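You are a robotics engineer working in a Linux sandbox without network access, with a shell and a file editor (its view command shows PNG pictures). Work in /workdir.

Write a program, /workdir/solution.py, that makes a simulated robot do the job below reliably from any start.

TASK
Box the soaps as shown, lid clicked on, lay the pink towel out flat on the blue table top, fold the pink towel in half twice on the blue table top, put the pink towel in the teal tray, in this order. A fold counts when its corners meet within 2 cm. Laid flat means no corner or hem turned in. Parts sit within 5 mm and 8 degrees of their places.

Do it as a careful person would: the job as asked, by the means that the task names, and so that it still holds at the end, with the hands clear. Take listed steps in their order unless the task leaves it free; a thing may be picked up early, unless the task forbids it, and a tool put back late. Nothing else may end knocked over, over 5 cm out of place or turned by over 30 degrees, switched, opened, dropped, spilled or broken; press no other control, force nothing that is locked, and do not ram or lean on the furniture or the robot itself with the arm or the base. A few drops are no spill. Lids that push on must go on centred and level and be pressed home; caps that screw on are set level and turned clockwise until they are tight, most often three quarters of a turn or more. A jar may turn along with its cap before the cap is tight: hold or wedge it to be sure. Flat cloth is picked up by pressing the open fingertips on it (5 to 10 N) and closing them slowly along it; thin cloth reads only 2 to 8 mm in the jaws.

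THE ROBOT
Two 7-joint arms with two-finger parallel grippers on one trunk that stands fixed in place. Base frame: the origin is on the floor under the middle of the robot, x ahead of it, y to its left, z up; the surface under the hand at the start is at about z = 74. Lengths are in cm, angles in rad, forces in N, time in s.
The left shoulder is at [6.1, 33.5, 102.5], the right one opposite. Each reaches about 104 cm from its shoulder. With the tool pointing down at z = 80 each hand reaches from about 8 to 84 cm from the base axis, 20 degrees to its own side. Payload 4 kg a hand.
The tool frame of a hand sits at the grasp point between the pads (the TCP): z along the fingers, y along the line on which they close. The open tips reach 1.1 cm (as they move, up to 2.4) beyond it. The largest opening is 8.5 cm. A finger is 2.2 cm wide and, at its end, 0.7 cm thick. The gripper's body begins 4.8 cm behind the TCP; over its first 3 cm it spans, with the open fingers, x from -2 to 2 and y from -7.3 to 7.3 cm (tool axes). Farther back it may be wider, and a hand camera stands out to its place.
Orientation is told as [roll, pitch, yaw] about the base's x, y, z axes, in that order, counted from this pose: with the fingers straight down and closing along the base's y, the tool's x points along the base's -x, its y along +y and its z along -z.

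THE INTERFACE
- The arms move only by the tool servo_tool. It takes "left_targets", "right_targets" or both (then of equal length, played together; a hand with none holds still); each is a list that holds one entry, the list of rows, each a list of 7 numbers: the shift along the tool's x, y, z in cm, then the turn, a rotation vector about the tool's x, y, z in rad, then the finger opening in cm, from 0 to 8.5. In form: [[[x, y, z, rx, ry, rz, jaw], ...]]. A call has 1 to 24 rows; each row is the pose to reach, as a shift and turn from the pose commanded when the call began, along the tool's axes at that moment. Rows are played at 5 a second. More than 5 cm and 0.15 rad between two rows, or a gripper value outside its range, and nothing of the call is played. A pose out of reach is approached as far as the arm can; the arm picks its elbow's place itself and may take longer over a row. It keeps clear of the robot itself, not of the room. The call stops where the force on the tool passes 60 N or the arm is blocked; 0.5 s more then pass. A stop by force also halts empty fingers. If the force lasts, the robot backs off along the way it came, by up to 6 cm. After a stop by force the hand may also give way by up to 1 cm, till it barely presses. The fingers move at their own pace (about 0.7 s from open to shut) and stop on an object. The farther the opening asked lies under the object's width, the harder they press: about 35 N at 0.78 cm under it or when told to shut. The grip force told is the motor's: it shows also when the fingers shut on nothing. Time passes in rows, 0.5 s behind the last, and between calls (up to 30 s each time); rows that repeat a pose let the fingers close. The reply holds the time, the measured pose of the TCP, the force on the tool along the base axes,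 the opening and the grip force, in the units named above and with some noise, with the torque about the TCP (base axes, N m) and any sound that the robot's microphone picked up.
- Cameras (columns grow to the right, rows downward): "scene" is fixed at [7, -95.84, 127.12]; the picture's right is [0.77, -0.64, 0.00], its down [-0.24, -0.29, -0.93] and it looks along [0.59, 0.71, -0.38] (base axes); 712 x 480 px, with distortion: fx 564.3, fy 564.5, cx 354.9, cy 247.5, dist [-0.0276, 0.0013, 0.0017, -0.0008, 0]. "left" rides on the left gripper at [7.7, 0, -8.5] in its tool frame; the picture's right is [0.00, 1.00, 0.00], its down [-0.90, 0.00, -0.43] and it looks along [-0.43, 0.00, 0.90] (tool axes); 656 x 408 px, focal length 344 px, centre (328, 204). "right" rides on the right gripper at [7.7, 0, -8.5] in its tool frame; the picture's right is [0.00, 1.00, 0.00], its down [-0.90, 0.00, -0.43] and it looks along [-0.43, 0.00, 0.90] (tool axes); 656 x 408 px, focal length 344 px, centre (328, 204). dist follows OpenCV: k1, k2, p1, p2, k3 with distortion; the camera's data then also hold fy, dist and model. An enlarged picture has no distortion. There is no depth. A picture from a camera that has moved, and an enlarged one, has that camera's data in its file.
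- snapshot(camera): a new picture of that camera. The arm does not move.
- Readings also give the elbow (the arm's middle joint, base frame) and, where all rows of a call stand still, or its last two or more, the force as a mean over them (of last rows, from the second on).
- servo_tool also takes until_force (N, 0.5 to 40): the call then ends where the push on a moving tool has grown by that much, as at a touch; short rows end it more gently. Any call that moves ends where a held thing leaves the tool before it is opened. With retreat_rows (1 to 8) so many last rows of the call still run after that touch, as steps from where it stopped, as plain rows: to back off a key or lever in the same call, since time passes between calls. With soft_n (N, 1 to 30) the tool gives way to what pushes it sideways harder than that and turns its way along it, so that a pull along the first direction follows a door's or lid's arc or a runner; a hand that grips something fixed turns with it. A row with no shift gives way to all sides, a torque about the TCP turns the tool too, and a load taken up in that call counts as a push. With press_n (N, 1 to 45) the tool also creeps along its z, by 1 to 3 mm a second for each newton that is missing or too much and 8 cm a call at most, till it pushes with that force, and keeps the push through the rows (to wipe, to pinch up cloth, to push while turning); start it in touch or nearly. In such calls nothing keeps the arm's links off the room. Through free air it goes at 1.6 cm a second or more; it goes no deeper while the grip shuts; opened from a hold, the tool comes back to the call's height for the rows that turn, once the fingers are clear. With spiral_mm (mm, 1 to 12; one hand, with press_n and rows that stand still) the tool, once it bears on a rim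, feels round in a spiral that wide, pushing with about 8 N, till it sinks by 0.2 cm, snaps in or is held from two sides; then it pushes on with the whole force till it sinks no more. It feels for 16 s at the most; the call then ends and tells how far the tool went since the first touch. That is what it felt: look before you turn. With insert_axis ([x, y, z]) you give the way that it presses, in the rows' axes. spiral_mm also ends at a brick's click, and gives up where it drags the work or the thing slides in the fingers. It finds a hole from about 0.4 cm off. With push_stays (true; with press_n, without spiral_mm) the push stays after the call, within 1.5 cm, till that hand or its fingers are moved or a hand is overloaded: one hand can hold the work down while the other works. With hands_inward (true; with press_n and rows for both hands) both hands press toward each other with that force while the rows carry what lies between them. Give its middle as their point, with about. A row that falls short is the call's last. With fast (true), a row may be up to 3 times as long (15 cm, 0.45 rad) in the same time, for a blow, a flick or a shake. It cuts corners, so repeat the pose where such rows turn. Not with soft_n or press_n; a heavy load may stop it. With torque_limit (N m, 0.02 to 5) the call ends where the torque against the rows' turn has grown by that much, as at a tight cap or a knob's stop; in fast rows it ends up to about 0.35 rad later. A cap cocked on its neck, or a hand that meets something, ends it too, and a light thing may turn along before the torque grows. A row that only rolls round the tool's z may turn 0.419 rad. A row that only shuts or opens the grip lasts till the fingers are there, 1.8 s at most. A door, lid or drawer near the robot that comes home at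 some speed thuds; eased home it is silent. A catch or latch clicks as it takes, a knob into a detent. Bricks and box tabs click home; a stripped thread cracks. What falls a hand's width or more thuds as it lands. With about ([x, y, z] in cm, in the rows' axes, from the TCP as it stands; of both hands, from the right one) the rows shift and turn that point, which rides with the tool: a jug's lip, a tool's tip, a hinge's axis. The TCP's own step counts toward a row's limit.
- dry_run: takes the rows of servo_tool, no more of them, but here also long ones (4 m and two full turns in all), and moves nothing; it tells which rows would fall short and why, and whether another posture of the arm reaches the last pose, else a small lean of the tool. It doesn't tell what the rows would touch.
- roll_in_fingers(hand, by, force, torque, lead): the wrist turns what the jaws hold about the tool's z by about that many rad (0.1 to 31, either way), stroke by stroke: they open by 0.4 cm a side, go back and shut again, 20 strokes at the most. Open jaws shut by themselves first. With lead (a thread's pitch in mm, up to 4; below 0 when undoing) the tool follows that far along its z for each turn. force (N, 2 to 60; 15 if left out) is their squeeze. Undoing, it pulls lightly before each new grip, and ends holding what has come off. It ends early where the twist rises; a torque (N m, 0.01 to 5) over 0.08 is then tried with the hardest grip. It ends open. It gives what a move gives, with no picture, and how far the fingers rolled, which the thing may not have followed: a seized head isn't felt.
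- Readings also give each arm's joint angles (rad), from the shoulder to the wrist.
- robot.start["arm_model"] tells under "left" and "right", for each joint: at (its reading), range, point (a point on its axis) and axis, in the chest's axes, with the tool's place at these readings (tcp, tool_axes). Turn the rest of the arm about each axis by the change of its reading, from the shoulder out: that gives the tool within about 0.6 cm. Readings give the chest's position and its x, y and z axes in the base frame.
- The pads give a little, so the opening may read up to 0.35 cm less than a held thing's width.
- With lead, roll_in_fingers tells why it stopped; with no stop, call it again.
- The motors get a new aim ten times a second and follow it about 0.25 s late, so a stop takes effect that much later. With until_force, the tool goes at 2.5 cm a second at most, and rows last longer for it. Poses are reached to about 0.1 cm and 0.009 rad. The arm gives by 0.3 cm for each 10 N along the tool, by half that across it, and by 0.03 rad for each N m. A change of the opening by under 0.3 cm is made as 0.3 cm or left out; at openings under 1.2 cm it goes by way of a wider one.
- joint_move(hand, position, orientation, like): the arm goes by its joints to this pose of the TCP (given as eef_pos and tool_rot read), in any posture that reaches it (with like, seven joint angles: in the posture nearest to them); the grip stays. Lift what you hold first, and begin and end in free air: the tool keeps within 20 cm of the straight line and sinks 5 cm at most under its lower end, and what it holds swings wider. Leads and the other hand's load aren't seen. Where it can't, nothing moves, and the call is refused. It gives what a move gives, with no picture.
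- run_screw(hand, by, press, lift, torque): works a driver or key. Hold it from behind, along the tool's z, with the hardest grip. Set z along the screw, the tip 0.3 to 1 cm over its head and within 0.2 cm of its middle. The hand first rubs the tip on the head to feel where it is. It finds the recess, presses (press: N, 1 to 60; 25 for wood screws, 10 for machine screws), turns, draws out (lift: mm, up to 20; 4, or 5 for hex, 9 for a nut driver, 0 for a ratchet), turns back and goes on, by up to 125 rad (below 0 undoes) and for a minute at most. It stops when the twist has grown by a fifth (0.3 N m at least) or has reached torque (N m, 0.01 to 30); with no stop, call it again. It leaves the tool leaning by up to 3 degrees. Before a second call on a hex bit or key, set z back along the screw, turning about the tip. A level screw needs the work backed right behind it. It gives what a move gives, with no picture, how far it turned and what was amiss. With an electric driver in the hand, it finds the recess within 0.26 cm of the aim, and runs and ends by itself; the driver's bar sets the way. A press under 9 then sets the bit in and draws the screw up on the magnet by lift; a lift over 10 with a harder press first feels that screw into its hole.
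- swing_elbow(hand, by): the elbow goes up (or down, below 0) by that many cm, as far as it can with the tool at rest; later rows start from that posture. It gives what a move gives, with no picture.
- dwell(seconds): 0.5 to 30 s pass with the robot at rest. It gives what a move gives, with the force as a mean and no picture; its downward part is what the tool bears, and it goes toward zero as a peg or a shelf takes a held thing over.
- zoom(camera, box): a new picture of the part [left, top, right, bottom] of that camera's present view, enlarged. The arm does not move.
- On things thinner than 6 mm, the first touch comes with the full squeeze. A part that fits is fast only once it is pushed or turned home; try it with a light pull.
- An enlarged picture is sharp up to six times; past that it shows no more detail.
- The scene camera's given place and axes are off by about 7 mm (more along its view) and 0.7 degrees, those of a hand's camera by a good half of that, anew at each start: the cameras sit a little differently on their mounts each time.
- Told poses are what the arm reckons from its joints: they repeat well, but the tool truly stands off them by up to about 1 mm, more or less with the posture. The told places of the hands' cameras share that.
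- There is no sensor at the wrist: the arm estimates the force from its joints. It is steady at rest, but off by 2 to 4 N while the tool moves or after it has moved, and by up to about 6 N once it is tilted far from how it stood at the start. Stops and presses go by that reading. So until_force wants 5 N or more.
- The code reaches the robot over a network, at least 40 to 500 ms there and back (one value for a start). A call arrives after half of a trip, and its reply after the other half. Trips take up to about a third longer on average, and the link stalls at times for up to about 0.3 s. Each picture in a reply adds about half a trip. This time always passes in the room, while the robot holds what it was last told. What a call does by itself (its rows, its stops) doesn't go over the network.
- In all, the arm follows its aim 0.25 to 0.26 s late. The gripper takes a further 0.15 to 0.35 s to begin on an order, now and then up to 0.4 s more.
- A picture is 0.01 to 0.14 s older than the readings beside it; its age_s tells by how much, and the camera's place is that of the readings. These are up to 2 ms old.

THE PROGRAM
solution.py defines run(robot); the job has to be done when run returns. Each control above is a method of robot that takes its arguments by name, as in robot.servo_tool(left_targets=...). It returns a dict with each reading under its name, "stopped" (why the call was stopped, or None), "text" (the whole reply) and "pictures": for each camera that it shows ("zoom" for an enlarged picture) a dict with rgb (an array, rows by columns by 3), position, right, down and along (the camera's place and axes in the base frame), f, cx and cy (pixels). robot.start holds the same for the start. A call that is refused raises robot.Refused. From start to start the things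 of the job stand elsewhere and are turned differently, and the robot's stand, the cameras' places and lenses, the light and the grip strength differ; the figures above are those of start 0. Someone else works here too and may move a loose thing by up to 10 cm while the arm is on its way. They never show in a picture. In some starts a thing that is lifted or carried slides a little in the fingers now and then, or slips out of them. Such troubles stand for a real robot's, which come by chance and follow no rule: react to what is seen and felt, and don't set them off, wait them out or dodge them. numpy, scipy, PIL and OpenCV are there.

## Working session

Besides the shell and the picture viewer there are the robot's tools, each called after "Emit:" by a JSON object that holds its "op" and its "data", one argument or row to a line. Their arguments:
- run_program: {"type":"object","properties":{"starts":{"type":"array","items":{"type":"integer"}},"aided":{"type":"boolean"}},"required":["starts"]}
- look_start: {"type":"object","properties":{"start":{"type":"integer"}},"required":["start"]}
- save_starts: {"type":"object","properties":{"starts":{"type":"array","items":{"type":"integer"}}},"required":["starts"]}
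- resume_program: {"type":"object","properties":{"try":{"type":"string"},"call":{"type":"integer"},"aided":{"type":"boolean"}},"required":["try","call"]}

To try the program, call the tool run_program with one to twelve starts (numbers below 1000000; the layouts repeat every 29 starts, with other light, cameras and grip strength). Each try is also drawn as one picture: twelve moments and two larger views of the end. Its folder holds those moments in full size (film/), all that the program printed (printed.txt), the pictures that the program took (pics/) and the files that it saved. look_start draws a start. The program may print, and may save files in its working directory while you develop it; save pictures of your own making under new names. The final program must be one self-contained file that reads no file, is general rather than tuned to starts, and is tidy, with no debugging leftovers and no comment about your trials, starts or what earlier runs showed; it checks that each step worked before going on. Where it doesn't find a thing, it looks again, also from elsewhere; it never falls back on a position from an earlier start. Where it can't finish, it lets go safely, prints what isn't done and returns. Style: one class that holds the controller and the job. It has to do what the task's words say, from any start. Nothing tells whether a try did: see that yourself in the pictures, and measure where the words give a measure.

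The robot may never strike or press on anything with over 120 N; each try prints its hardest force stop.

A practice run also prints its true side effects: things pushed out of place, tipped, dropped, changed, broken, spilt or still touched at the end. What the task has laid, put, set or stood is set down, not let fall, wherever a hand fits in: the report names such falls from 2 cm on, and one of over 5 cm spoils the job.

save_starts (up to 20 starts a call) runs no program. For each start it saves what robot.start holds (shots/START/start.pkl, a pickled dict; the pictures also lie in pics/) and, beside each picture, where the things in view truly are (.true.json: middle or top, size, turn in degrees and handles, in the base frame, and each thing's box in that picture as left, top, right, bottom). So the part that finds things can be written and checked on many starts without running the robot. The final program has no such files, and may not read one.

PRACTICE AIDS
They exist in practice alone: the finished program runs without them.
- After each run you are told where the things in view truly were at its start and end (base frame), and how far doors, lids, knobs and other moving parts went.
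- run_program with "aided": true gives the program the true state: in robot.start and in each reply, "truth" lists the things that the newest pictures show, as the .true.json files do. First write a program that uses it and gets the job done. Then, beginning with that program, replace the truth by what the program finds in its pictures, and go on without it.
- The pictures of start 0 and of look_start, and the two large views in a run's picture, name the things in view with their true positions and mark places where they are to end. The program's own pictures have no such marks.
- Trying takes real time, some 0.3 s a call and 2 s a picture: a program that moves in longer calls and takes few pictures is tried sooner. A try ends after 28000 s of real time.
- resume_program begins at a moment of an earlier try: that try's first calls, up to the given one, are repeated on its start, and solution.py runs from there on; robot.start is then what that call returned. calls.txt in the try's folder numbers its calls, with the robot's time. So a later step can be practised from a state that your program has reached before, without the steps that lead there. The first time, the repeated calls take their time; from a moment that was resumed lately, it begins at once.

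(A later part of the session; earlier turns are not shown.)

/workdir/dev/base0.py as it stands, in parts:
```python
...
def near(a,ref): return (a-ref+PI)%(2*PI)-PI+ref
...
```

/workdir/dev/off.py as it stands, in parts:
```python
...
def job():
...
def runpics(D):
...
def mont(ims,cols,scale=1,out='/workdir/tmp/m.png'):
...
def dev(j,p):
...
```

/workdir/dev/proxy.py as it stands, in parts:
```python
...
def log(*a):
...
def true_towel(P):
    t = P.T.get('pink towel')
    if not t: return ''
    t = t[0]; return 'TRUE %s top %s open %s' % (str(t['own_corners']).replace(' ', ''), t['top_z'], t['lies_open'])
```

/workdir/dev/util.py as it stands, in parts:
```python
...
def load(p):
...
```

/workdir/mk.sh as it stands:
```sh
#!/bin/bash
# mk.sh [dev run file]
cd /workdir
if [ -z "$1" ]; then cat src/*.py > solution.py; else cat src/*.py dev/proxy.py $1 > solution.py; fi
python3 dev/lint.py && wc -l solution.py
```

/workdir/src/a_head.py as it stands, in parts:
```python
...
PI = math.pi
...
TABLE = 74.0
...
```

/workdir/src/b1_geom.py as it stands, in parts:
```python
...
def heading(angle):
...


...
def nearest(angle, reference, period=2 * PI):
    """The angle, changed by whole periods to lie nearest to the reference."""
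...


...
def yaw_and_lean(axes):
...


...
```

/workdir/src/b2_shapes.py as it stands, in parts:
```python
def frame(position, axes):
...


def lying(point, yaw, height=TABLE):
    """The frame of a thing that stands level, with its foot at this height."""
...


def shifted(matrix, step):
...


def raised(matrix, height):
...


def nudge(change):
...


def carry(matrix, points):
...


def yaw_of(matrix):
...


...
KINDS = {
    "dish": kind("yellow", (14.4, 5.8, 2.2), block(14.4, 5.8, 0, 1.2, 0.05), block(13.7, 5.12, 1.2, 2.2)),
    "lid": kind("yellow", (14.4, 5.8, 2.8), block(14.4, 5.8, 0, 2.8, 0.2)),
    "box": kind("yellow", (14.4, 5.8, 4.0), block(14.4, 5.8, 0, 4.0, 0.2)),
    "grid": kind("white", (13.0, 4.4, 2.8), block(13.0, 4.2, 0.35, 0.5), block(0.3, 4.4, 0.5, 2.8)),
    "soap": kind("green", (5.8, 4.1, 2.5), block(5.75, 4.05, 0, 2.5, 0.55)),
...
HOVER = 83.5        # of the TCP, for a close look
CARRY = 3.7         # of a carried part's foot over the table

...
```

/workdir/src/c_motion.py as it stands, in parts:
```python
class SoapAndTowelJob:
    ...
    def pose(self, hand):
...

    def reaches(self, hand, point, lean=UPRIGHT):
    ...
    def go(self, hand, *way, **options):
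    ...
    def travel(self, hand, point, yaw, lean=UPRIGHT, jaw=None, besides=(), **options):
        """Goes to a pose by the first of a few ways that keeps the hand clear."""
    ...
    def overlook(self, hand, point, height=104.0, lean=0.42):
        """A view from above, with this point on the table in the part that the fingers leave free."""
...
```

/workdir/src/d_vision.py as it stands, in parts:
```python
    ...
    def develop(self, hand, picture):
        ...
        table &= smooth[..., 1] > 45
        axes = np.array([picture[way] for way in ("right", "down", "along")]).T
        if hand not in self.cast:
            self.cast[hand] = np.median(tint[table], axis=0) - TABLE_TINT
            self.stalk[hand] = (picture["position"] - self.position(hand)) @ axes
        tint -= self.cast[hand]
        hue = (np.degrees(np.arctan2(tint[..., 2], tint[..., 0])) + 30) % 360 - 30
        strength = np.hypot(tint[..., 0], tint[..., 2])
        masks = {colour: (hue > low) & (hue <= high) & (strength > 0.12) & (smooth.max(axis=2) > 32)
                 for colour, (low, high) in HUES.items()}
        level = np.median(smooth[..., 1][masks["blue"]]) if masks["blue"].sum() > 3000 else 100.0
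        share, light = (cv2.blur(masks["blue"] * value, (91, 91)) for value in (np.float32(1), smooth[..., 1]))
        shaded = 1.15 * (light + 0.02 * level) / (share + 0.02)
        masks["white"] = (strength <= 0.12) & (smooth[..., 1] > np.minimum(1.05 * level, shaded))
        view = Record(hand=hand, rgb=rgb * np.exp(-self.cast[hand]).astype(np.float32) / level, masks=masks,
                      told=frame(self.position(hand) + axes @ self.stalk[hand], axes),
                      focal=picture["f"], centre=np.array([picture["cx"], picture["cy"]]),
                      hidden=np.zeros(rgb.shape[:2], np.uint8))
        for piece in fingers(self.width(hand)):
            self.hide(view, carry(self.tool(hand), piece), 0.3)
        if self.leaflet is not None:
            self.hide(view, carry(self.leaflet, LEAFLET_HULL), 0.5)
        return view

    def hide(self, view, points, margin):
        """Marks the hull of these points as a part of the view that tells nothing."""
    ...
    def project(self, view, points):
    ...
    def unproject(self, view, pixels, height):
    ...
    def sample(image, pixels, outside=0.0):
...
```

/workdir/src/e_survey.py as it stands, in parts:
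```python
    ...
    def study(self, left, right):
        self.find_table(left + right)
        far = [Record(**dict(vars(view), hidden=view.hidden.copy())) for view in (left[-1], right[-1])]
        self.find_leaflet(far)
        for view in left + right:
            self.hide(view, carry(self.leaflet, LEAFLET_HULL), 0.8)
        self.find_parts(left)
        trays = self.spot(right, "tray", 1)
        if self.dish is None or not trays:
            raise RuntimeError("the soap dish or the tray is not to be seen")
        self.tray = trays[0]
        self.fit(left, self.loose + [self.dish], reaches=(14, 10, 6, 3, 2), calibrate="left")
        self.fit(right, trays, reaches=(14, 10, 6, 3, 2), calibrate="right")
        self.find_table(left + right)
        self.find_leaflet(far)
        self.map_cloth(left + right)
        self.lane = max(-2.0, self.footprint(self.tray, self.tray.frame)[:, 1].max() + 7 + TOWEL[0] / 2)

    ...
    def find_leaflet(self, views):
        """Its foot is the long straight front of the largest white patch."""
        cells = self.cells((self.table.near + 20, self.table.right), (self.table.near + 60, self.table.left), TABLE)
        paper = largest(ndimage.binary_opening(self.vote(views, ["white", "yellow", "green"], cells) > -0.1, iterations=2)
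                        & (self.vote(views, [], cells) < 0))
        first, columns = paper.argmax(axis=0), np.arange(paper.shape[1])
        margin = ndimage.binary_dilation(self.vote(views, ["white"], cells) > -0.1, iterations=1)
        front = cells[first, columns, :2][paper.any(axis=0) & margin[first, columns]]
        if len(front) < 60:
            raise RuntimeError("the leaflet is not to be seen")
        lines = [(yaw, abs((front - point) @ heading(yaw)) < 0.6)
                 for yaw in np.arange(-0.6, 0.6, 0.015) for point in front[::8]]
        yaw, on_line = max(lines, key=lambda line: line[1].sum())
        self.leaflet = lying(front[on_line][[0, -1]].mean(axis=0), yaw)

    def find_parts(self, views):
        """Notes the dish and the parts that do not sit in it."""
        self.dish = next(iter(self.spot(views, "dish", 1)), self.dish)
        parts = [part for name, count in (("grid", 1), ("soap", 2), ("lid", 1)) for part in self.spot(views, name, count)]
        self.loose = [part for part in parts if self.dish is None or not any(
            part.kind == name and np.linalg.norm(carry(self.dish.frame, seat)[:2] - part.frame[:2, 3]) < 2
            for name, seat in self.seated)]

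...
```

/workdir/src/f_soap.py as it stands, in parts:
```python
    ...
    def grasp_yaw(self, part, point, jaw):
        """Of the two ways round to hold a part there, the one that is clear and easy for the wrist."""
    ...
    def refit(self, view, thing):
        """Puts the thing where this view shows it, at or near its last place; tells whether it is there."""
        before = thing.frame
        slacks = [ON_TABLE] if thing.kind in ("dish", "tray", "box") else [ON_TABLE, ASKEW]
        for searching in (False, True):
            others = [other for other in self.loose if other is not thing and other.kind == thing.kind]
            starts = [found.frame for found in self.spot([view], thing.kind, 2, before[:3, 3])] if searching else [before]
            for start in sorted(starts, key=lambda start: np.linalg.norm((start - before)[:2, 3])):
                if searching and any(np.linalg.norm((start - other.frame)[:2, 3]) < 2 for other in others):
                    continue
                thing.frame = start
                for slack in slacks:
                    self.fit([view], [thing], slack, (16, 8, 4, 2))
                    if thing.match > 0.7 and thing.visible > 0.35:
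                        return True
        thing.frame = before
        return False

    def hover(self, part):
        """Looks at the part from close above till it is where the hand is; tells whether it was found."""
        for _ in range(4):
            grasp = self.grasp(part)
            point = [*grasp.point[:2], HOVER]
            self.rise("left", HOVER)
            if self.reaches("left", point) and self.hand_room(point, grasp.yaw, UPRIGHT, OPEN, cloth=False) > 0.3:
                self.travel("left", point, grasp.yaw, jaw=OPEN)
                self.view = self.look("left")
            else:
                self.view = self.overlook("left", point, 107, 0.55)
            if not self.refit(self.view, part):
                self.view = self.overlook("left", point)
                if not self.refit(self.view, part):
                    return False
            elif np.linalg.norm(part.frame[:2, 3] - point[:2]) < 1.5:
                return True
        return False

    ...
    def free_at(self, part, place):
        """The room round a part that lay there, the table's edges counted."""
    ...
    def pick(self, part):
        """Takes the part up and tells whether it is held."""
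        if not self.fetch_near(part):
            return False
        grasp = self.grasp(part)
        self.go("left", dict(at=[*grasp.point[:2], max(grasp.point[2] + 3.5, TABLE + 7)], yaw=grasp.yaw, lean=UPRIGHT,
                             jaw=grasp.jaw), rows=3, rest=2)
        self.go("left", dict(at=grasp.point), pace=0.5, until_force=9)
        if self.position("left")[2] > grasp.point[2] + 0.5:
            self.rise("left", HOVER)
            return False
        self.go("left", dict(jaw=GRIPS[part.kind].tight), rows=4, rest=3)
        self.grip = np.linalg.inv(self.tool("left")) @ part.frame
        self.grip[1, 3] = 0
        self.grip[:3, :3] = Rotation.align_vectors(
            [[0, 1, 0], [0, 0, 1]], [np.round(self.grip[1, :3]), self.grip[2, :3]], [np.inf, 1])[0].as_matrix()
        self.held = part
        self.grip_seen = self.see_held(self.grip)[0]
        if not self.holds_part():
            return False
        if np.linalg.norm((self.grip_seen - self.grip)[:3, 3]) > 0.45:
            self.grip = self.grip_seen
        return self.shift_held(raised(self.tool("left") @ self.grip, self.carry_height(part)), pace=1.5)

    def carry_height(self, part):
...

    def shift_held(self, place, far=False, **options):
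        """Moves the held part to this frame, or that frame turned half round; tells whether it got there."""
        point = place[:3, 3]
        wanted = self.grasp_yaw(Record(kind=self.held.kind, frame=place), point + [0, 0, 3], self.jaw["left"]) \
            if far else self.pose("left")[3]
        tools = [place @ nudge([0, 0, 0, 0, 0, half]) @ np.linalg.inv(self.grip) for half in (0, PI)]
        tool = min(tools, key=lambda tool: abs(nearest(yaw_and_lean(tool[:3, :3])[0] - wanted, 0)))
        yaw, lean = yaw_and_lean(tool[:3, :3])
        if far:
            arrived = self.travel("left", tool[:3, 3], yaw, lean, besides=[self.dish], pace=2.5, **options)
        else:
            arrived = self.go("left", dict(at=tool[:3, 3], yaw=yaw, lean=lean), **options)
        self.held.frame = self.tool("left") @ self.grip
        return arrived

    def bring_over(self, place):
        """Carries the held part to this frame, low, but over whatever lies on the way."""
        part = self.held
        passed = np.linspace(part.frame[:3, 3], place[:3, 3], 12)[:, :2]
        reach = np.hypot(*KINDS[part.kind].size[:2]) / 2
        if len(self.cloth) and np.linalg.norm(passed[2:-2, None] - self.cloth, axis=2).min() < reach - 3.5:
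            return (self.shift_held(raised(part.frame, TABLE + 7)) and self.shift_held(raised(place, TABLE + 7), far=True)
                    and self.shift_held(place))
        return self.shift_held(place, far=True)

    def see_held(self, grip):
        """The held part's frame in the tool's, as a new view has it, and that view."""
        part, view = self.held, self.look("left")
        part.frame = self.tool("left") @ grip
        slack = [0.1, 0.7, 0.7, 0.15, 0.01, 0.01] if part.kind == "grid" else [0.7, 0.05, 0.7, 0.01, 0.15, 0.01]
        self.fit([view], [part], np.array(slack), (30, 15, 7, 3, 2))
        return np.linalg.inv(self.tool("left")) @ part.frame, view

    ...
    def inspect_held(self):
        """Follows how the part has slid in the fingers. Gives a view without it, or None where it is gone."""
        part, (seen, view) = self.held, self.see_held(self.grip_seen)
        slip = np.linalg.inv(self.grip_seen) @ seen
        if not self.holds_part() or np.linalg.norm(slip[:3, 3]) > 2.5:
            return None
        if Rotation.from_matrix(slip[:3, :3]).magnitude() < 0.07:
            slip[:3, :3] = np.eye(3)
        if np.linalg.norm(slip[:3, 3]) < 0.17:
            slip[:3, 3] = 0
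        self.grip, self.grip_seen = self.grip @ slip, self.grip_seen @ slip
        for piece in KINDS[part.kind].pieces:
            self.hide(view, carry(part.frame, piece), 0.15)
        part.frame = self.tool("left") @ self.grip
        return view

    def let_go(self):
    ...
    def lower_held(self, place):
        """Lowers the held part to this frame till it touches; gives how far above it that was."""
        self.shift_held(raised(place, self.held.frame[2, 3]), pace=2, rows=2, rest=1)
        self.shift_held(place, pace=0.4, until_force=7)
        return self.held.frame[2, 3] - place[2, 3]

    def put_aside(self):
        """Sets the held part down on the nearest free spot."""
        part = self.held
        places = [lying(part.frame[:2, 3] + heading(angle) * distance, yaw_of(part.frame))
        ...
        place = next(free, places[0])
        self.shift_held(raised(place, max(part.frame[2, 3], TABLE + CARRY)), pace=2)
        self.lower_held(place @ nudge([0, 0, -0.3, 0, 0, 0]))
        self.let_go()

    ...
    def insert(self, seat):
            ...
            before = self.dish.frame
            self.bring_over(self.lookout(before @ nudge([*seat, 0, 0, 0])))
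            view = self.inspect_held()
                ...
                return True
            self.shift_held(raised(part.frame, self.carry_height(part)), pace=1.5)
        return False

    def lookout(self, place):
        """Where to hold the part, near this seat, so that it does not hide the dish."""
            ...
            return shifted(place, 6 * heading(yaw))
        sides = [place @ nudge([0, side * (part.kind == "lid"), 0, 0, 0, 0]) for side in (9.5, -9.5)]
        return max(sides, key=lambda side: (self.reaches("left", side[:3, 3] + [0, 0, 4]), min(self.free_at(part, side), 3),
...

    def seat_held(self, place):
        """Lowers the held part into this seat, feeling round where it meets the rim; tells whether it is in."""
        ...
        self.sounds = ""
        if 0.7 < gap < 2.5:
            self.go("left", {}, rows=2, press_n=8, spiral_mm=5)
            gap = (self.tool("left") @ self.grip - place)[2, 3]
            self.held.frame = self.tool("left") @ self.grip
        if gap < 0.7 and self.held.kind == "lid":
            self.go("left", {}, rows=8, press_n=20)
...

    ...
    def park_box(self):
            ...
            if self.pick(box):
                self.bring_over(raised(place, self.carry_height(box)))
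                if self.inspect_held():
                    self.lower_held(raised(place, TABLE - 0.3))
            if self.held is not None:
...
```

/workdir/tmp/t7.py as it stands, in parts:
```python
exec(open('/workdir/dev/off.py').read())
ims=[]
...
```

View /workdir/tmp/m.png

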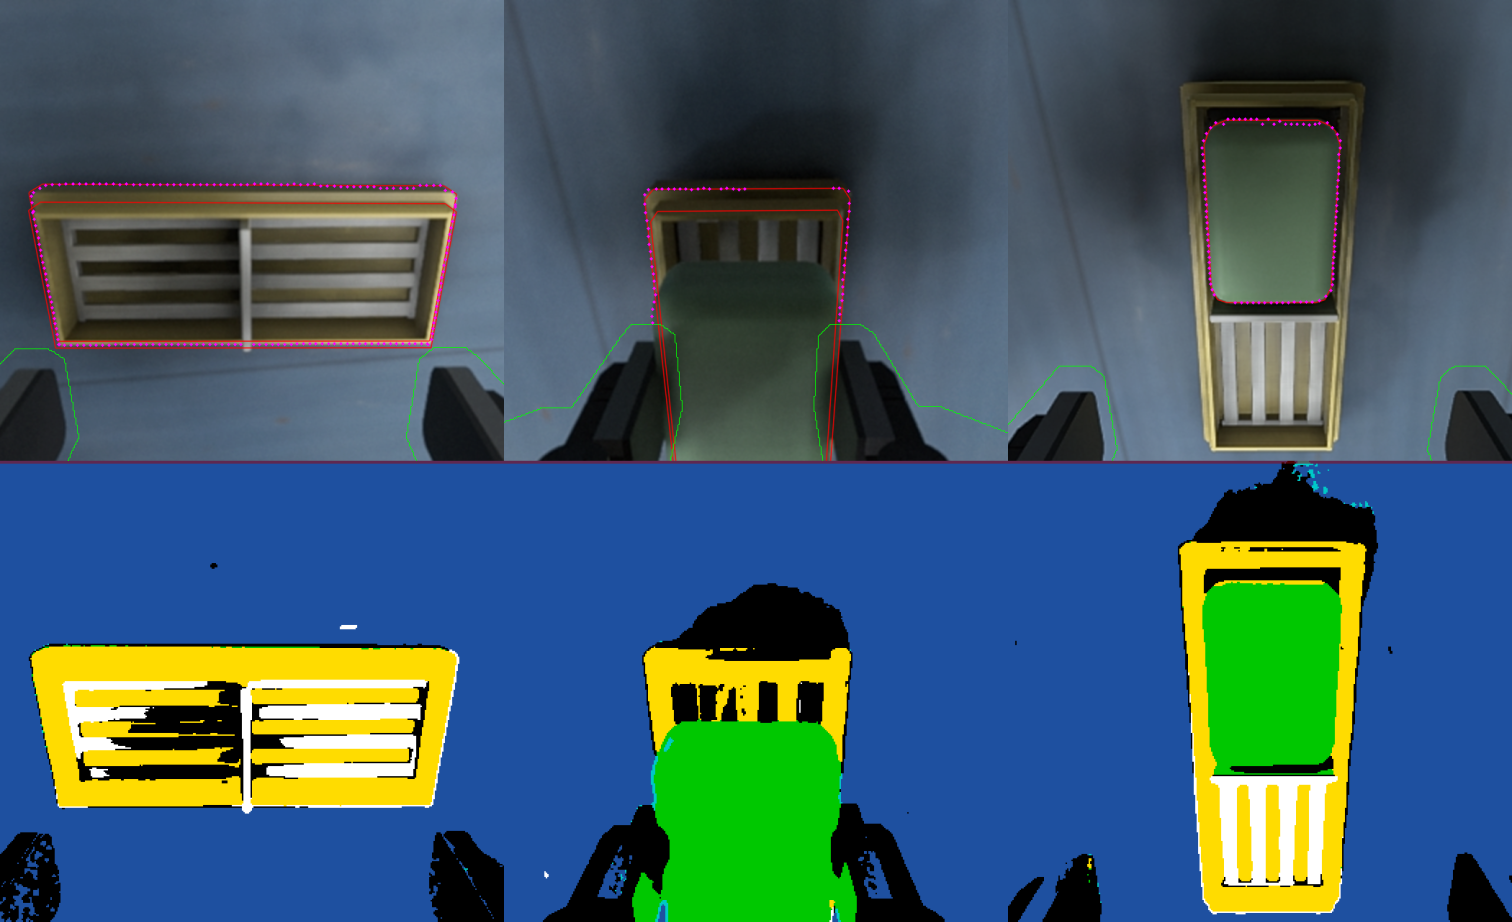

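```bash
cd /workdir; python3 - <<'EOF'
p='src/d_vision.py'; s=open(p).read()
s=s.replace("smooth.max(axis=2) > 32","smooth.max(axis=2) > 21")
open(p,'w').write(s)
p='src/f_soap.py'; s=open(p).read()
s=s.replace('side * (part.kind == "lid")','side').replace("thing.match > 0.7 and thing.visible > 0.35","thing.match > 0.62 and thing.visible > 0.35")
open(p,'w').write(s)
EOF
python3 tmp/t8.py | grep -v 'H '; ./mk.sh dev/run_soap.py
```

```text
runs/022_start1 ['grid', 'soap', 'soap', 'lid']
  dish   n7 mean [ 0.01  0.05 -0.28] max [0.13 0.08 0.47] match min 0.66 mean 0.90
  dishL  n8 mean [0.03 0.11 0.12] max [0.12 0.26 0.74] match min 0.57 mean 0.84
  grid   n1 mean [ 0.   -0.08  0.16] max [0.   0.08 0.16] match min 0.95 mean 0.95
  gridL  n1 mean [0.01 0.01 0.18] max [0.01 0.01 0.18] match min 0.95 mean 0.95
  soap   n3 mean [ 0.01 -0.01  0.17] max [0.05 0.03 0.36] match min 1.00 mean 1.00
  soapL  n2 mean [ 0.   -0.01 -0.31] max [0.04 0.01 0.59] match min 0.99 mean 0.99
runs/022_start2 ['grid', 'soap', 'soap', 'lid']
  dish   n8 mean [-0.08  0.    0.39] max [0.15 0.09 0.69] match min 0.95 mean 0.98
  dishL  n12 mean [-0.11  0.04  0.24] max [0.19 0.14 0.49] match min 0.71 mean 0.90
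  grid   n1 mean [0.02 0.01 0.02] max [0.02 0.01 0.02] match min 0.99 mean 0.99
  gridL  n1 mean [-0.08 -0.08  0.18] max [0.08 0.08 0.18] match min 0.94 mean 0.94
  soap   n4 mean [-0.02 -0.01 -0.18] max [0.05 0.09 0.28] match min 0.85 mean 0.89
  soapL  n3 mean [ 0.02 -0.02 -0.17] max [0.04 0.05 0.33] match min 0.88 mean 0.91
runs/022_start3 ['grid', 'soap', 'soap', 'lid']
  dish   n9 mean [ 0.01 -0.06 -0.2 ] max [0.03 0.08 0.34] match min 0.97 mean 1.00
  dishL  n10 mean [ 0.01 -0.08 -0.24] max [0.05 0.14 0.85] match min 0.76 mean 0.93
  grid   n1 mean [-0.01 -0.07 -0.38] max [0.01 0.07 0.38] match min 1.00 mean 1.00
  gridL  n1 mean [-0.05 -0.11  0.18] max [0.05 0.11 0.18] match min 0.95 mean 0.95
  lid    n2 mean [ 0.04 -0.02  0.04] max [0.07 0.05 0.19] match min 1.00 mean 1.00
  lidL   n2 mean [ 0.03 -0.07  0.03] max [0.05 0.1  0.21] match min 0.88 mean 0.92
  soap   n2 mean [0.04 0.   0.14] max [0.11 0.02 0.19] match min 1.00 mean 1.00
  soapD  n2 mean [-0.16 -0.1   0.14] max [0.21 0.1  0.43] match min 0.54 mean 0.72
  soapL  n2 mean [ 0.01 -0.01  0.05] max [0.07 0.05 0.62] match min 0.96 mean 0.97
runs/022_start4 ['grid', 'soap', 'soap', 'lid']
  dish   n8 mean [-0.01 -0.02  0.44] max [0.05 0.07 0.54] match min 0.99 mean 1.00
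  dishL  n11 mean [ 0.   -0.08  0.51] max [0.08 0.14 0.73] match min 0.70 mean 0.91
  grid   n1 mean [-0.1  -0.09  0.5 ] max [0.1  0.09 0.5 ] match min 0.95 mean 0.95
  gridL  n1 mean [-0.12 -0.08 -0.08] max [0.12 0.08 0.08] match min 0.93 mean 0.93
  soap   n1 mean [-0.08 -0.07  0.37] max [0.08 0.07 0.37] match min 1.00 mean 1.00
  soapD  n4 mean [-0.   -0.28  0.24] max [0.06 0.45 0.82] match min 0.21 mean 0.73
  soapL  n1 mean [-0.12 -0.05  0.39] max [0.12 0.05 0.39] match min 0.94 mean 0.94
1065 solution.py
```

Emit:
{"op": "run_program", "data": {
  "starts": [1,2,3,4],
  "aided": true
}}

```text
start 1: the program ran to its end; ended at 194 s after 106 calls; force stops 0; side effects: none; picture: runs/023_start1/film.png
truly, at the start (base frame, cm): soap dish middle [56.1, 25.8, 75.1], turned -96.0 degrees; drain grid middle [42.1, 26.0, 75.4], turned -92.0 degrees; green soap middle [53.3, 43.9, 75.2], turned 16.0 degrees; green soap middle [38.7, 14.7, 75.2], turned -88.0 degrees; soap dish lid middle [82.7, 34.6, 75.4], turned -15.0 degrees; pink towel middle [54.7, -5.5, 76.1], its own corners [[64.4, -7.6, 74.3], [53.4, -15.1, 74.3], [51.0, -19.2, 76.3], [58.3, 4.1, 75.9]], 31% lying open; blue table top top [69.2, -3.0, 74.0], turned -90.0 degrees; towel tray top [56.4, -33.2, 74.4], turned -73.0 degrees; teal tray middle [56.4, -33.2, 75.7], turned -73.0 degrees; leaflet middle [80.6, 6.2, 87.3], turned -96.0 degrees
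truly, at the end (base frame, cm): soap dish middle [51.2, 38.6, 75.1], turned 0.0 degrees; soap dish lid middle [51.2, 38.6, 76.6], turned 0.0 degrees; pink towel middle [54.7, -5.5, 76.1], its own corners [[64.4, -7.6, 74.3], [53.4, -15.1, 74.3], [51.0, -19.2, 76.3], [58.3, 4.1, 75.9]], 31% lying open; blue table top top [69.2, -3.0, 74.0], turned -90.0 degrees; towel tray top [56.4, -33.2, 74.4], turned -73.0 degrees; teal tray middle [56.4, -33.2, 75.7], turned -73.0 degrees; leaflet middle [77.9, -2.6, 87.3], turned -85.0 degrees

start 2: the program ran to its end; ended at 273 s after 139 calls; force stops 0; side effects: none; picture: runs/023_start2/film.png
truly, at the start (base frame, cm): soap dish middle [45.6, 23.1, 75.1], turned 164.0 degrees; drain grid middle [48.5, 53.4, 75.4], turned 160.0 degrees; green soap middle [42.5, 37.0, 75.2], turned 148.0 degrees; green soap middle [72.8, 21.1, 75.2], turned -159.0 degrees; soap dish lid middle [64.9, 33.4, 75.4], turned 123.0 degrees; pink towel middle [56.8, 1.5, 76.0], its own corners [[64.8, 7.8, 75.7], [63.7, -6.0, 74.3], [64.3, -11.9, 74.3], [49.7, 12.5, 75.6]], 33% lying open; blue table top top [64.2, 2.0, 74.0], turned -90.0 degrees; towel tray top [51.9, -36.7, 74.4], turned -105.0 degrees; leaflet middle [81.7, -10.1, 87.3], turned -83.0 degrees; teal tray middle [51.9, -36.7, 75.7], turned -105.0 degrees
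truly, at the end (base frame, cm): soap dish middle [46.3, 34.7, 75.1], turned 180.0 degrees; soap dish lid middle [46.3, 34.7, 76.6], turned 180.0 degrees; pink towel middle [56.8, 1.5, 76.0], its own corners [[64.8, 7.8, 75.7], [63.7, -6.0, 74.3], [64.3, -11.9, 74.3], [49.7, 12.5, 75.6]], 33% lying open; blue table top top [64.2, 2.0, 74.0], turned -90.0 degrees; towel tray top [51.9, -36.7, 74.4], turned -105.0 degrees; teal tray middle [51.9, -36.7, 75.7], turned -105.0 degrees; leaflet middle [81.7, -10.1, 87.3], turned -83.0 degrees

start 3: the program ran to its end; ended at 205 s after 104 calls; force stops 0; side effects: none; picture: runs/023_start3/film.png
truly, at the start (base frame, cm): soap dish middle [58.4, 34.0, 75.1], turned -172.0 degrees; drain grid middle [43.0, 15.1, 75.4], turned -10.0 degrees; green soap middle [39.2, 32.8, 75.2], turned 73.0 degrees; green soap middle [57.3, 7.3, 75.2], turned 68.0 degrees; soap dish lid middle [62.9, 20.8, 75.4], turned -5.0 degrees; pink towel middle [50.4, -8.6, 76.0], its own corners [[60.0, -7.3, 74.4], [51.7, -18.3, 74.3], [49.3, -22.9, 76.1], [50.3, 3.7, 74.5]], 29% lying open; blue table top top [69.2, -8.0, 74.0], turned -90.0 degrees; towel tray top [58.1, -39.5, 74.4], turned -99.0 degrees; teal tray middle [58.1, -39.5, 75.7], turned -99.0 degrees
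truly, at the end (base frame, cm): soap dish middle [58.3, 33.6, 75.1], turned -172.0 degrees; soap dish lid middle [58.3, 33.6, 76.6], turned 8.0 degrees; pink towel middle [50.4, -8.6, 76.0], its own corners [[60.0, -7.3, 74.4], [51.7, -18.3, 74.3], [49.3, -22.9, 76.1], [50.3, 3.7, 74.5]], 29% lying open; blue table top top [69.2, -8.0, 74.0], turned -90.0 degrees; towel tray top [58.1, -39.5, 74.4], turned -99.0 degrees; teal tray middle [58.1, -39.5, 75.7], turned -99.0 degrees

start 4: the program ran to its end; ended at 181 s after 98 calls; force stops 0; side effects: none; picture: runs/023_start4/film.png
truly, at the start (base frame, cm): soap dish middle [58.4, 38.5, 75.1], turned 85.0 degrees; drain grid middle [48.0, 31.6, 75.4], turned -75.0 degrees; green soap middle [50.4, 18.1, 75.2], turned 6.0 degrees; green soap middle [42.3, 6.9, 75.2], turned -55.0 degrees; soap dish lid middle [78.7, 24.5, 75.4], turned -73.0 degrees; pink towel middle [49.7, -5.9, 76.0], its own corners [[57.9, 0.1, 74.5], [56.3, -13.7, 74.3], [58.8, -17.5, 74.8], [40.4, 3.7, 75.0]], 32% lying open; blue table top top [69.2, -3.0, 74.0], turned -90.0 degrees; towel tray top [53.1, -41.2, 74.4], turned -63.0 degrees; leaflet middle [84.2, -10.6, 87.3], turned -82.0 degrees; teal tray middle [53.1, -41.2, 75.7], turned -63.0 degrees
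truly, at the end (base frame, cm): soap dish lid middle [58.4, 38.0, 76.6], turned 86.0 degrees; pink towel middle [49.7, -5.9, 76.0], its own corners [[57.9, 0.1, 74.5], [56.3, -13.7, 74.3], [58.8, -17.5, 74.8], [40.4, 3.7, 75.0]], 32% lying open; towel tray top [53.1, -41.2, 74.4], turned -63.0 degrees; teal tray middle [53.1, -41.2, 75.7], turned -63.0 degrees
```

```bash
cd /workdir; for d in runs/023_start*; do echo $d; grep 'lower_held\|False\|None grid\|slide\|look_round\|park_box\|DUMP\|END\|Error' $d/log.txt | cut -c1-110; done
```

```text
runs/023_start1
   #29 68s lower_held  -> 0.09 z 78.00 F [-0.1, -0.1, 0.3]
   #44 91s lower_held  -> 0.04 z 78.55 F [-1.5, 0.4, 0.2]
   #59 117s lower_held  -> -0.02 z 78.49 F [-1.4, -0.5, 0.6]
  #71 138s slide lid(74.11,36.94,74.00 y165.1 t0 m1.00 v1.00) -> None 
   #82 160s lower_held  -> 0.22 z 78.21 F [-0.2, 0.7, 0.7]
 #97 182s lower_held  -> 0.31 z 77.76 F [-1.0, -1.3, 4.3]
#101 187s park_box  -> None 
DUMP boxed call 101
END 194.20 212.22
runs/023_start2
  #27 72s refit view dish(45.54,23.12,74.00 y164.3 t0 m0.67 v0.07) -> False 
   #35 88s lower_held  -> 0.10 z 78.02 F [-4.0, -0.6, 4.2]
   #50 115s lower_held  -> -0.07 z 78.43 F [-1.4, -0.3, 0.4]
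 #60 130s pick soap(72.70,21.07,74.08 y20.8 t1 m0.02 v0.48) -> False soap(72.70,21.07,74.08 y20.8 t1 m0.02 v0.
 #68 145s look_round  -> None 
  #78 169s slide soap(73.53,23.67,74.00 y15.5 t0 m1.00 v1.00) -> None 
   #89 190s lower_held  -> 0.87 z 79.38 F [-4.5, -0.5, 1.3]
  #89 190s seat_held  -> False 
  #92 193s refit view dish(45.57,23.16,74.00 y164.5 t0 m0.19 v0.60) -> False 
   #100 207s lower_held  -> -0.02 z 78.49 F [-2.9, -0.4, -0.3]
   #115 233s lower_held  -> 0.22 z 78.19 F [-3.7, 0.5, 4.4]
 #130 259s lower_held  -> 0.29 z 77.65 F [-1.5, 0.0, -0.7]
#134 265s park_box  -> None 
DUMP boxed call 134
END 272.80 282.17
runs/023_start3
  #27 62s inspect_held  -> None grid(50.21,27.46,77.67 y179.3 t0 m0.00 v0.73) grip [0.  0.  3.6] seen [-0.01  
 #27 62s insert [0,0,0.40] -> False 
 #28 62s inspect_held  -> None grid(50.21,27.46,77.67 y179.3 t0 m0.00 v0.73) grip [0.  0.  3.6] seen [-0.01  0
 #35 73s look_round  -> None 
   #48 98s lower_held  -> 1.86 z 79.74 F [-0.7, 0.3, 1.6]
   #66 144s lower_held  -> -0.02 z 78.48 F [0.5, -1.0, -0.4]
   #81 171s lower_held  -> -0.05 z 78.46 F [0.1, -0.2, 0.4]
   #96 192s lower_held  -> 0.21 z 78.18 F [-1.4, -0.6, 1.3]
#99 198s park_box  -> None 
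DUMP boxed call 99
END 204.60 222.75
runs/023_start4
   #29 66s lower_held  -> 1.16 z 79.09 F [-0.9, -1.2, 4.7]
   #45 95s lower_held  -> -0.05 z 78.46 F [-0.9, -0.9, 0.1]
  #56 111s slide soap(40.79,9.60,74.00 y125.4 t0 m1.00 v1.00) -> None 
   #67 129s lower_held  -> 0.04 z 78.55 F [-1.7, -0.4, 1.1]
  #79 148s slide lid(72.94,26.12,74.00 y107.4 t0 m1.00 v1.00) -> None 
   #90 169s lower_held  -> 0.23 z 78.23 F [0.0, -0.5, 5.7]
#93 174s park_box  -> None 
DUMP boxed call 93
END 181.10 178.18
```

```bash
cd /workdir; f(){ grep -A$3 -m1 "$2" runs/023_start$1/log.txt | sed 's/-> True grid.*grip/grip/; s/-> True soap.*grip/grip/' | cut -c1-175; echo; }; f 2 '#78' 16; f 3 '#35' 10; f 4 '#18' 9;  grep -h 'went s' runs/023*/log.txt | cut -c150-230
```

```text
  #78 169s slide soap(73.53,23.67,74.00 y15.5 t0 m1.00 v1.00) -> None 
  #80 171s refit view soap(73.75,23.70,74.00 y15.4 t0 m0.99 v1.00) -> True 
 #85 182s pick soap(74.50,23.91,77.60 y15.2 t14 m0.58 v0.60) grip [ 0.78 -0.02  2.64] seen [ 0.78 -0.02  2.64] w 4.08
  #87 186s inspect_held  -> view soap(50.77,31.38,77.00 y-15.1 t15 m0.97 v0.58) grip [0.09 0.01 3.25] seen [0.09 0.01 3.25] w 4.08
  #87 186s refit view dish(45.57,23.22,74.00 y164.5 t0 m0.73 v0.58) -> True 
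   #89 190s lower_held  -> 0.87 z 79.38 F [-4.5, -0.5, 1.3]
  #89 190s seat_held  -> False 
      TRUE dish(44.1,19.2,74.0 y146 t0) grid(44.1,19.1,74.4 y-34 t0) soap(41.3,21.2,74.9 y146 t0) soap(48.8,22.2,76.1 y164 t1) lid(64.9,33.4,74.0 y123 t0)
  #92 193s inspect_held  -> view soap(51.27,31.34,77.68 y-15.3 t0 m0.97 v0.59) grip [0.09 0.01 3.25] seen [0.09 0.01 3.25] w 4.08
  #92 193s refit view dish(45.57,23.16,74.00 y164.5 t0 m0.19 v0.60) -> False 
  #94 196s inspect_held  -> view soap(58.20,38.39,77.64 y-15.3 t0 m0.91 v0.60) grip [0.09 0.01 3.25] seen [0.09 0.01 3.25] w 4.08
  #96 199s inspect_held  -> view soap(58.35,24.26,77.69 y-15.3 t0 m0.97 v0.60) grip [0.09 0.01 3.25] seen [0.09 0.01 3.25] w 4.08
  #98 202s inspect_held  -> view soap(52.15,25.35,77.72 y-33.6 t0 m0.97 v0.60) grip [0.09 0.01 3.25] seen [0.09 0.01 3.25] w 4.08
  #98 202s refit view dish(44.10,19.29,74.00 y145.9 t0 m0.92 v0.64) -> True 
   #100 207s lower_held  -> -0.02 z 78.49 F [-2.9, -0.4, -0.3]
  #100 207s seat_held  -> True 
      TRUE dish(44.1,19.2,74.0 y146 t0) grid(44.1,19.1,74.4 y-34 t0) soap(41.3,21.2,74.9 y146 t0) soap(46.8,17.3,75.2 y146 t1) lid(64.9,33.4,74.0 y123 t0)

 #35 73s look_round  -> None 
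 #37 79s refit view dish(58.46,33.99,74.00 y8.3 t0 m1.00 v1.00) -> True 
  #39 83s refit view grid(47.50,22.53,74.00 y-4.1 t0 m1.00 v1.00) -> True 
 #44 91s pick grid(47.47,22.52,77.72 y-3.7 t0 m0.93 v0.72) grip [-0.01  0.    3.58] seen [-0.04  0.03  3.6 ] w 0.29
  #46 94s inspect_held  -> view grid(57.63,39.94,77.72 y8.2 t0 m0.92 v0.72) grip [-0.01  0.    3.58] seen [-0.04  0.03  3.6 ] w 0.29
  #46 94s refit view dish(58.31,33.95,74.00 y8.3 t0 m0.80 v0.77) -> True 
   #48 98s lower_held  -> 1.86 z 79.74 F [-0.7, 0.3, 1.6]
   ! #49 {'the left tool went since the first touch': '[-0.18, -0.53, -0.02]'}
  #49 116s seat_held  -> True 
      TRUE dish(58.3,33.6,74.0 y-172 t0) grid(58.2,33.6,74.4 y8 t0) soap(39.2,32.8,74.0 y73 t0) soap(57.3,7.3,74.0 y68 t0) lid(62.9,20.8,74.0 y-5 t0)
 #49 116s insert [0,0,0.40] -> True 

 #18 49s refit view dish(58.42,38.41,74.00 y85.3 t0 m1.00 v1.00) -> True 
  #20 52s refit view grid(47.89,31.51,74.00 y105.7 t0 m0.96 v1.00) -> True 
 #25 60s pick grid(47.85,31.46,77.73 y105.7 t0 m0.91 v0.73) grip [0.01 0.   3.63] seen [0.01 0.02 3.62] w 0.28
  #27 62s inspect_held  -> view grid(52.54,38.97,77.61 y85.5 t0 m0.75 v0.72) grip [0.01 0.   3.63] seen [0.01 0.02 3.62] w 0.28
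  #27 62s refit view dish(58.31,38.44,74.00 y85.4 t0 m1.00 v1.00) -> True 
   #29 66s lower_held  -> 1.16 z 79.09 F [-0.9, -1.2, 4.7]
   ! #30 {'stopped': 'stopped in row 2 (left hand): it sank and bears again, or is held from two sides; the commanded pose is now the measured one', 'the left tool went since 
  #30 72s seat_held  -> True 
      TRUE dish(58.3,38.1,74.0 y85 t0) grid(58.4,38.1,74.4 y-94 t0) soap(50.4,18.1,74.0 y6 t0) soap(42.3,6.9,74.0 y-55 t0) lid(78.7,24.5,74.0 y-73 t0)
 #30 72s insert [0,0,0.40] -> True 


'the left tool went since the first touch': '[-0.17, -0.37, -0.96]', 'stopped in 
```

```bash
cd /workdir; python3 - <<'EOF'
p='src/f_soap.py'; s=open(p).read()
a=s.index("    def shift_held"); b=s.index("    def see_held")
s=s[:a]+'''    def shift_held(self, place, yaw=None, **options):
        """Moves the held part to this frame, or that frame turned half round; tells whether it got there.

        With a yaw for the hand it is a long way, which leads round what stands there.
        """
        wanted = self.pose("left")[3] if yaw is None else yaw
        tools = [place @ nudge([0, 0, 0, 0, 0, half]) @ np.linalg.inv(self.grip) for half in (0, PI)]
        tool = min(tools, key=lambda tool: abs(nearest(yaw_and_lean(tool[:3, :3])[0] - wanted, 0)))
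        turned, lean = yaw_and_lean(tool[:3, :3])
        if yaw is None:
            arrived = self.go("left", dict(at=tool[:3, 3], yaw=turned, lean=lean), **options)
        else:
            arrived = self.travel("left", tool[:3, 3], turned, lean, besides=[self.dish], pace=2.5)
        self.held.frame = self.tool("left") @ self.grip
        return arrived

    def lift_held(self, height=None):
        """Holds the part level where it is, at this height or the one for carrying."""
        part = self.held
        level = lying(part.frame[:2, 3], yaw_of(part.frame), height or self.carry_height(part))
        return abs(level - part.frame).max() < 0.15 or self.shift_held(level, pace=1.5)

    def placing_yaw(self, place):
        return self.grasp_yaw(Record(kind=self.held.kind, frame=place), place[:3, 3] + [0, 0, 3], self.jaw["left"])

    def bring_over(self, place, yaw):
        """Carries the held part to this frame, low, but over the towel if that lies on the way."""
        passed = np.linspace(self.held.frame[:3, 3], place[:3, 3], 12)[2:-2, None, :2]
        reach = np.hypot(*KINDS[self.held.kind].size[:2]) / 2
        if len(self.cloth) and np.linalg.norm(passed - self.cloth, axis=2).min() < reach - 3.5:
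            return self.lift_held(TABLE + 7) and self.shift_held(raised(place, TABLE + 7), yaw) and self.shift_held(place)
        return self.shift_held(place, yaw)

'''+s[b:]
s=s.replace('''        return self.shift_held(raised(self.tool("left") @ self.grip, self.carry_height(part)), pace=1.5)
''','''        part.frame = self.tool("left") @ self.grip
        return self.lift_held()
''')
s=s.replace('''        self.shift_held(raised(place, self.held.frame[2, 3]), pace=2, rows=2, rest=1)
''','''        self.lift_held()
        self.shift_held(raised(place, self.held.frame[2, 3]), pace=2, rows=2, rest=1)
''')
s=s.replace('''        self.shift_held(raised(place, max(part.frame[2, 3], TABLE + CARRY)), pace=2)
        self.lower_held(place @ nudge([0, 0, -0.3, 0, 0, 0]))''','''        self.lower_held(raised(place, TABLE - 0.3))''')
s=s.replace('''            self.bring_over(self.lookout(before @ nudge([*seat, 0, 0, 0])))''','''            self.bring_over(*self.lookout(before @ nudge([*seat, 0, 0, 0])))''')
s=s.replace("            self.shift_held(raised(part.frame, self.carry_height(part)), pace=1.5)\n","            self.lift_held()\n")
s=s.replace('''        part = self.held
        for _ in range(4):
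            before''','''        for _ in range(4):
            before''')
a=s.index("    def lookout"); b=s.index("    def seat_held")
s=s[:a]+'''    def lookout(self, seat):
        """Where to hold the part near this seat so that it does not hide the dish, and the hand's yaw."""
        part, place = self.held, raised(seat, self.carry_height(self.held))
        yaw = self.placing_yaw(place)
        if part.kind == "grid":
            return shifted(place, 6 * heading(yaw)), yaw
        sides = [place @ nudge([0, side, 0, 0, 0, 0]) for side in (9.5, -9.5)]
        return max(sides, key=lambda side: (self.reaches("left", side[:3, 3] + [0, 0, 4]), min(self.free_at(part, side), 3),
                                            -np.linalg.norm((side - part.frame)[:2, 3]))), yaw

'''+s[b:]
s=s.replace('''        if 0.7 < gap < 2.5:
            self.go("left", {}, rows=2, press_n=8, spiral_mm=5)
            gap = (self.tool("left") @ self.grip - place)[2, 3]
            self.held.frame = self.tool("left") @ self.grip
''','''        for feeling in ({}, dict(spiral_mm=5)):
            if 0.7 < gap < 2.5:
                self.go("left", {}, rows=5, press_n=8, **feeling)
                self.held.frame = self.tool("left") @ self.grip
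                gap = (self.held.frame - place)[2, 3]
''')
s=s.replace("self.bring_over(raised(place, self.carry_height(box)))","self.bring_over(raised(place, self.carry_height(box)), self.placing_yaw(place))")
s=s.replace('''        for _ in range(4):
            grasp = self.grasp(part)
            point = [*grasp.point[:2], HOVER]
''','''        if carry(np.linalg.inv(self.leaflet), part.frame[:3, 3])[0] > -14:
            self.check_leaflet()
        for _ in range(4):
            grasp = self.grasp(part)
            point = [*grasp.point[:2], HOVER]
''')
open(p,'w').write(s)
p='src/b2_shapes.py'; s=open(p).read()
s=s.replace("CARRY = 3.7 ","CARRY = 4.1 ")
open(p,'w').write(s)
p='src/d_vision.py'; s=open(p).read()
s=s.replace('''        if self.leaflet is not None:
            self.hide(view''','''        view.bare = view.hidden.copy()
        if self.leaflet is not None:
            self.hide(view''')
open(p,'w').write(s)
p='src/e_survey.py'; s=open(p).read()
s=s.replace('''        far = [Record(**dict(vars(view), hidden=view.hidden.copy())) for view in (left[-1], right[-1])]
''','''        far = [left[-1], right[-1]]
''')
s=s.replace('''largest white patch."""
''','''largest white patch."""
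        views = [Record(**dict(vars(view), hidden=view.bare)) for view in views]
''')
s=s.replace('''    def find_parts''','''    def check_leaflet(self):
        """The leaflet may have been moved, and it is the one tall thing that the hands come near."""
        self.find_leaflet([self.overlook("left", (self.table.near + 38, max(self.leaflet[1, 3], 0) + 4), 107, 0.55)])

    def find_parts''')
open(p,'w').write(s)
EOF
cat > tmp/t6.py <<'EOF'
exec(open('/workdir/dev/off.py').read())
ims=[]
for k in (-2,-1):
  for D in sorted(glob.glob('runs/023_start*')):
        P=runpics(D); j=job(); vars(j).update(pickle.load(open(D+'/boxed.pkl','rb')) if 0 else {})
        dev(j,[p for p in P if p.n>0][0]); p=P[k]
        v=dev(j,p); t=[t for t in p.truth if t['name']=='pink towel'][0]
        C=np.array(t['own_corners']); c=C.mean(0)
        x,y=np.meshgrid(np.arange(20,-20,-0.1),np.arange(20,-20,-0.1),indexing='ij')
        G=np.stack([x+c[0],y+c[1],x*0+75],-1)
        im=np.clip(j.sample(v.rgb,j.project(v,G))[...,::-1]*110,0,255).astype(np.uint8).copy()
        for i,q in enumerate(C):
            w=j.unproject(v,j.project(v,q),75); pt=(int((20-(w[1]-c[1]))*10),int((20-(w[0]-c[0]))*10))
            cv2.circle(im,pt,3,(0,255,0),-1); cv2.putText(im,'%d %.1f'%(i,q[2]),pt,0,0.45,(0,255,255))
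        ims.append(im)
mont(ims[:8],4,1)
EOF
./mk.sh dev/run_soap.py; python3 tmp/t6.py
```

```text
1082 solution.py
```

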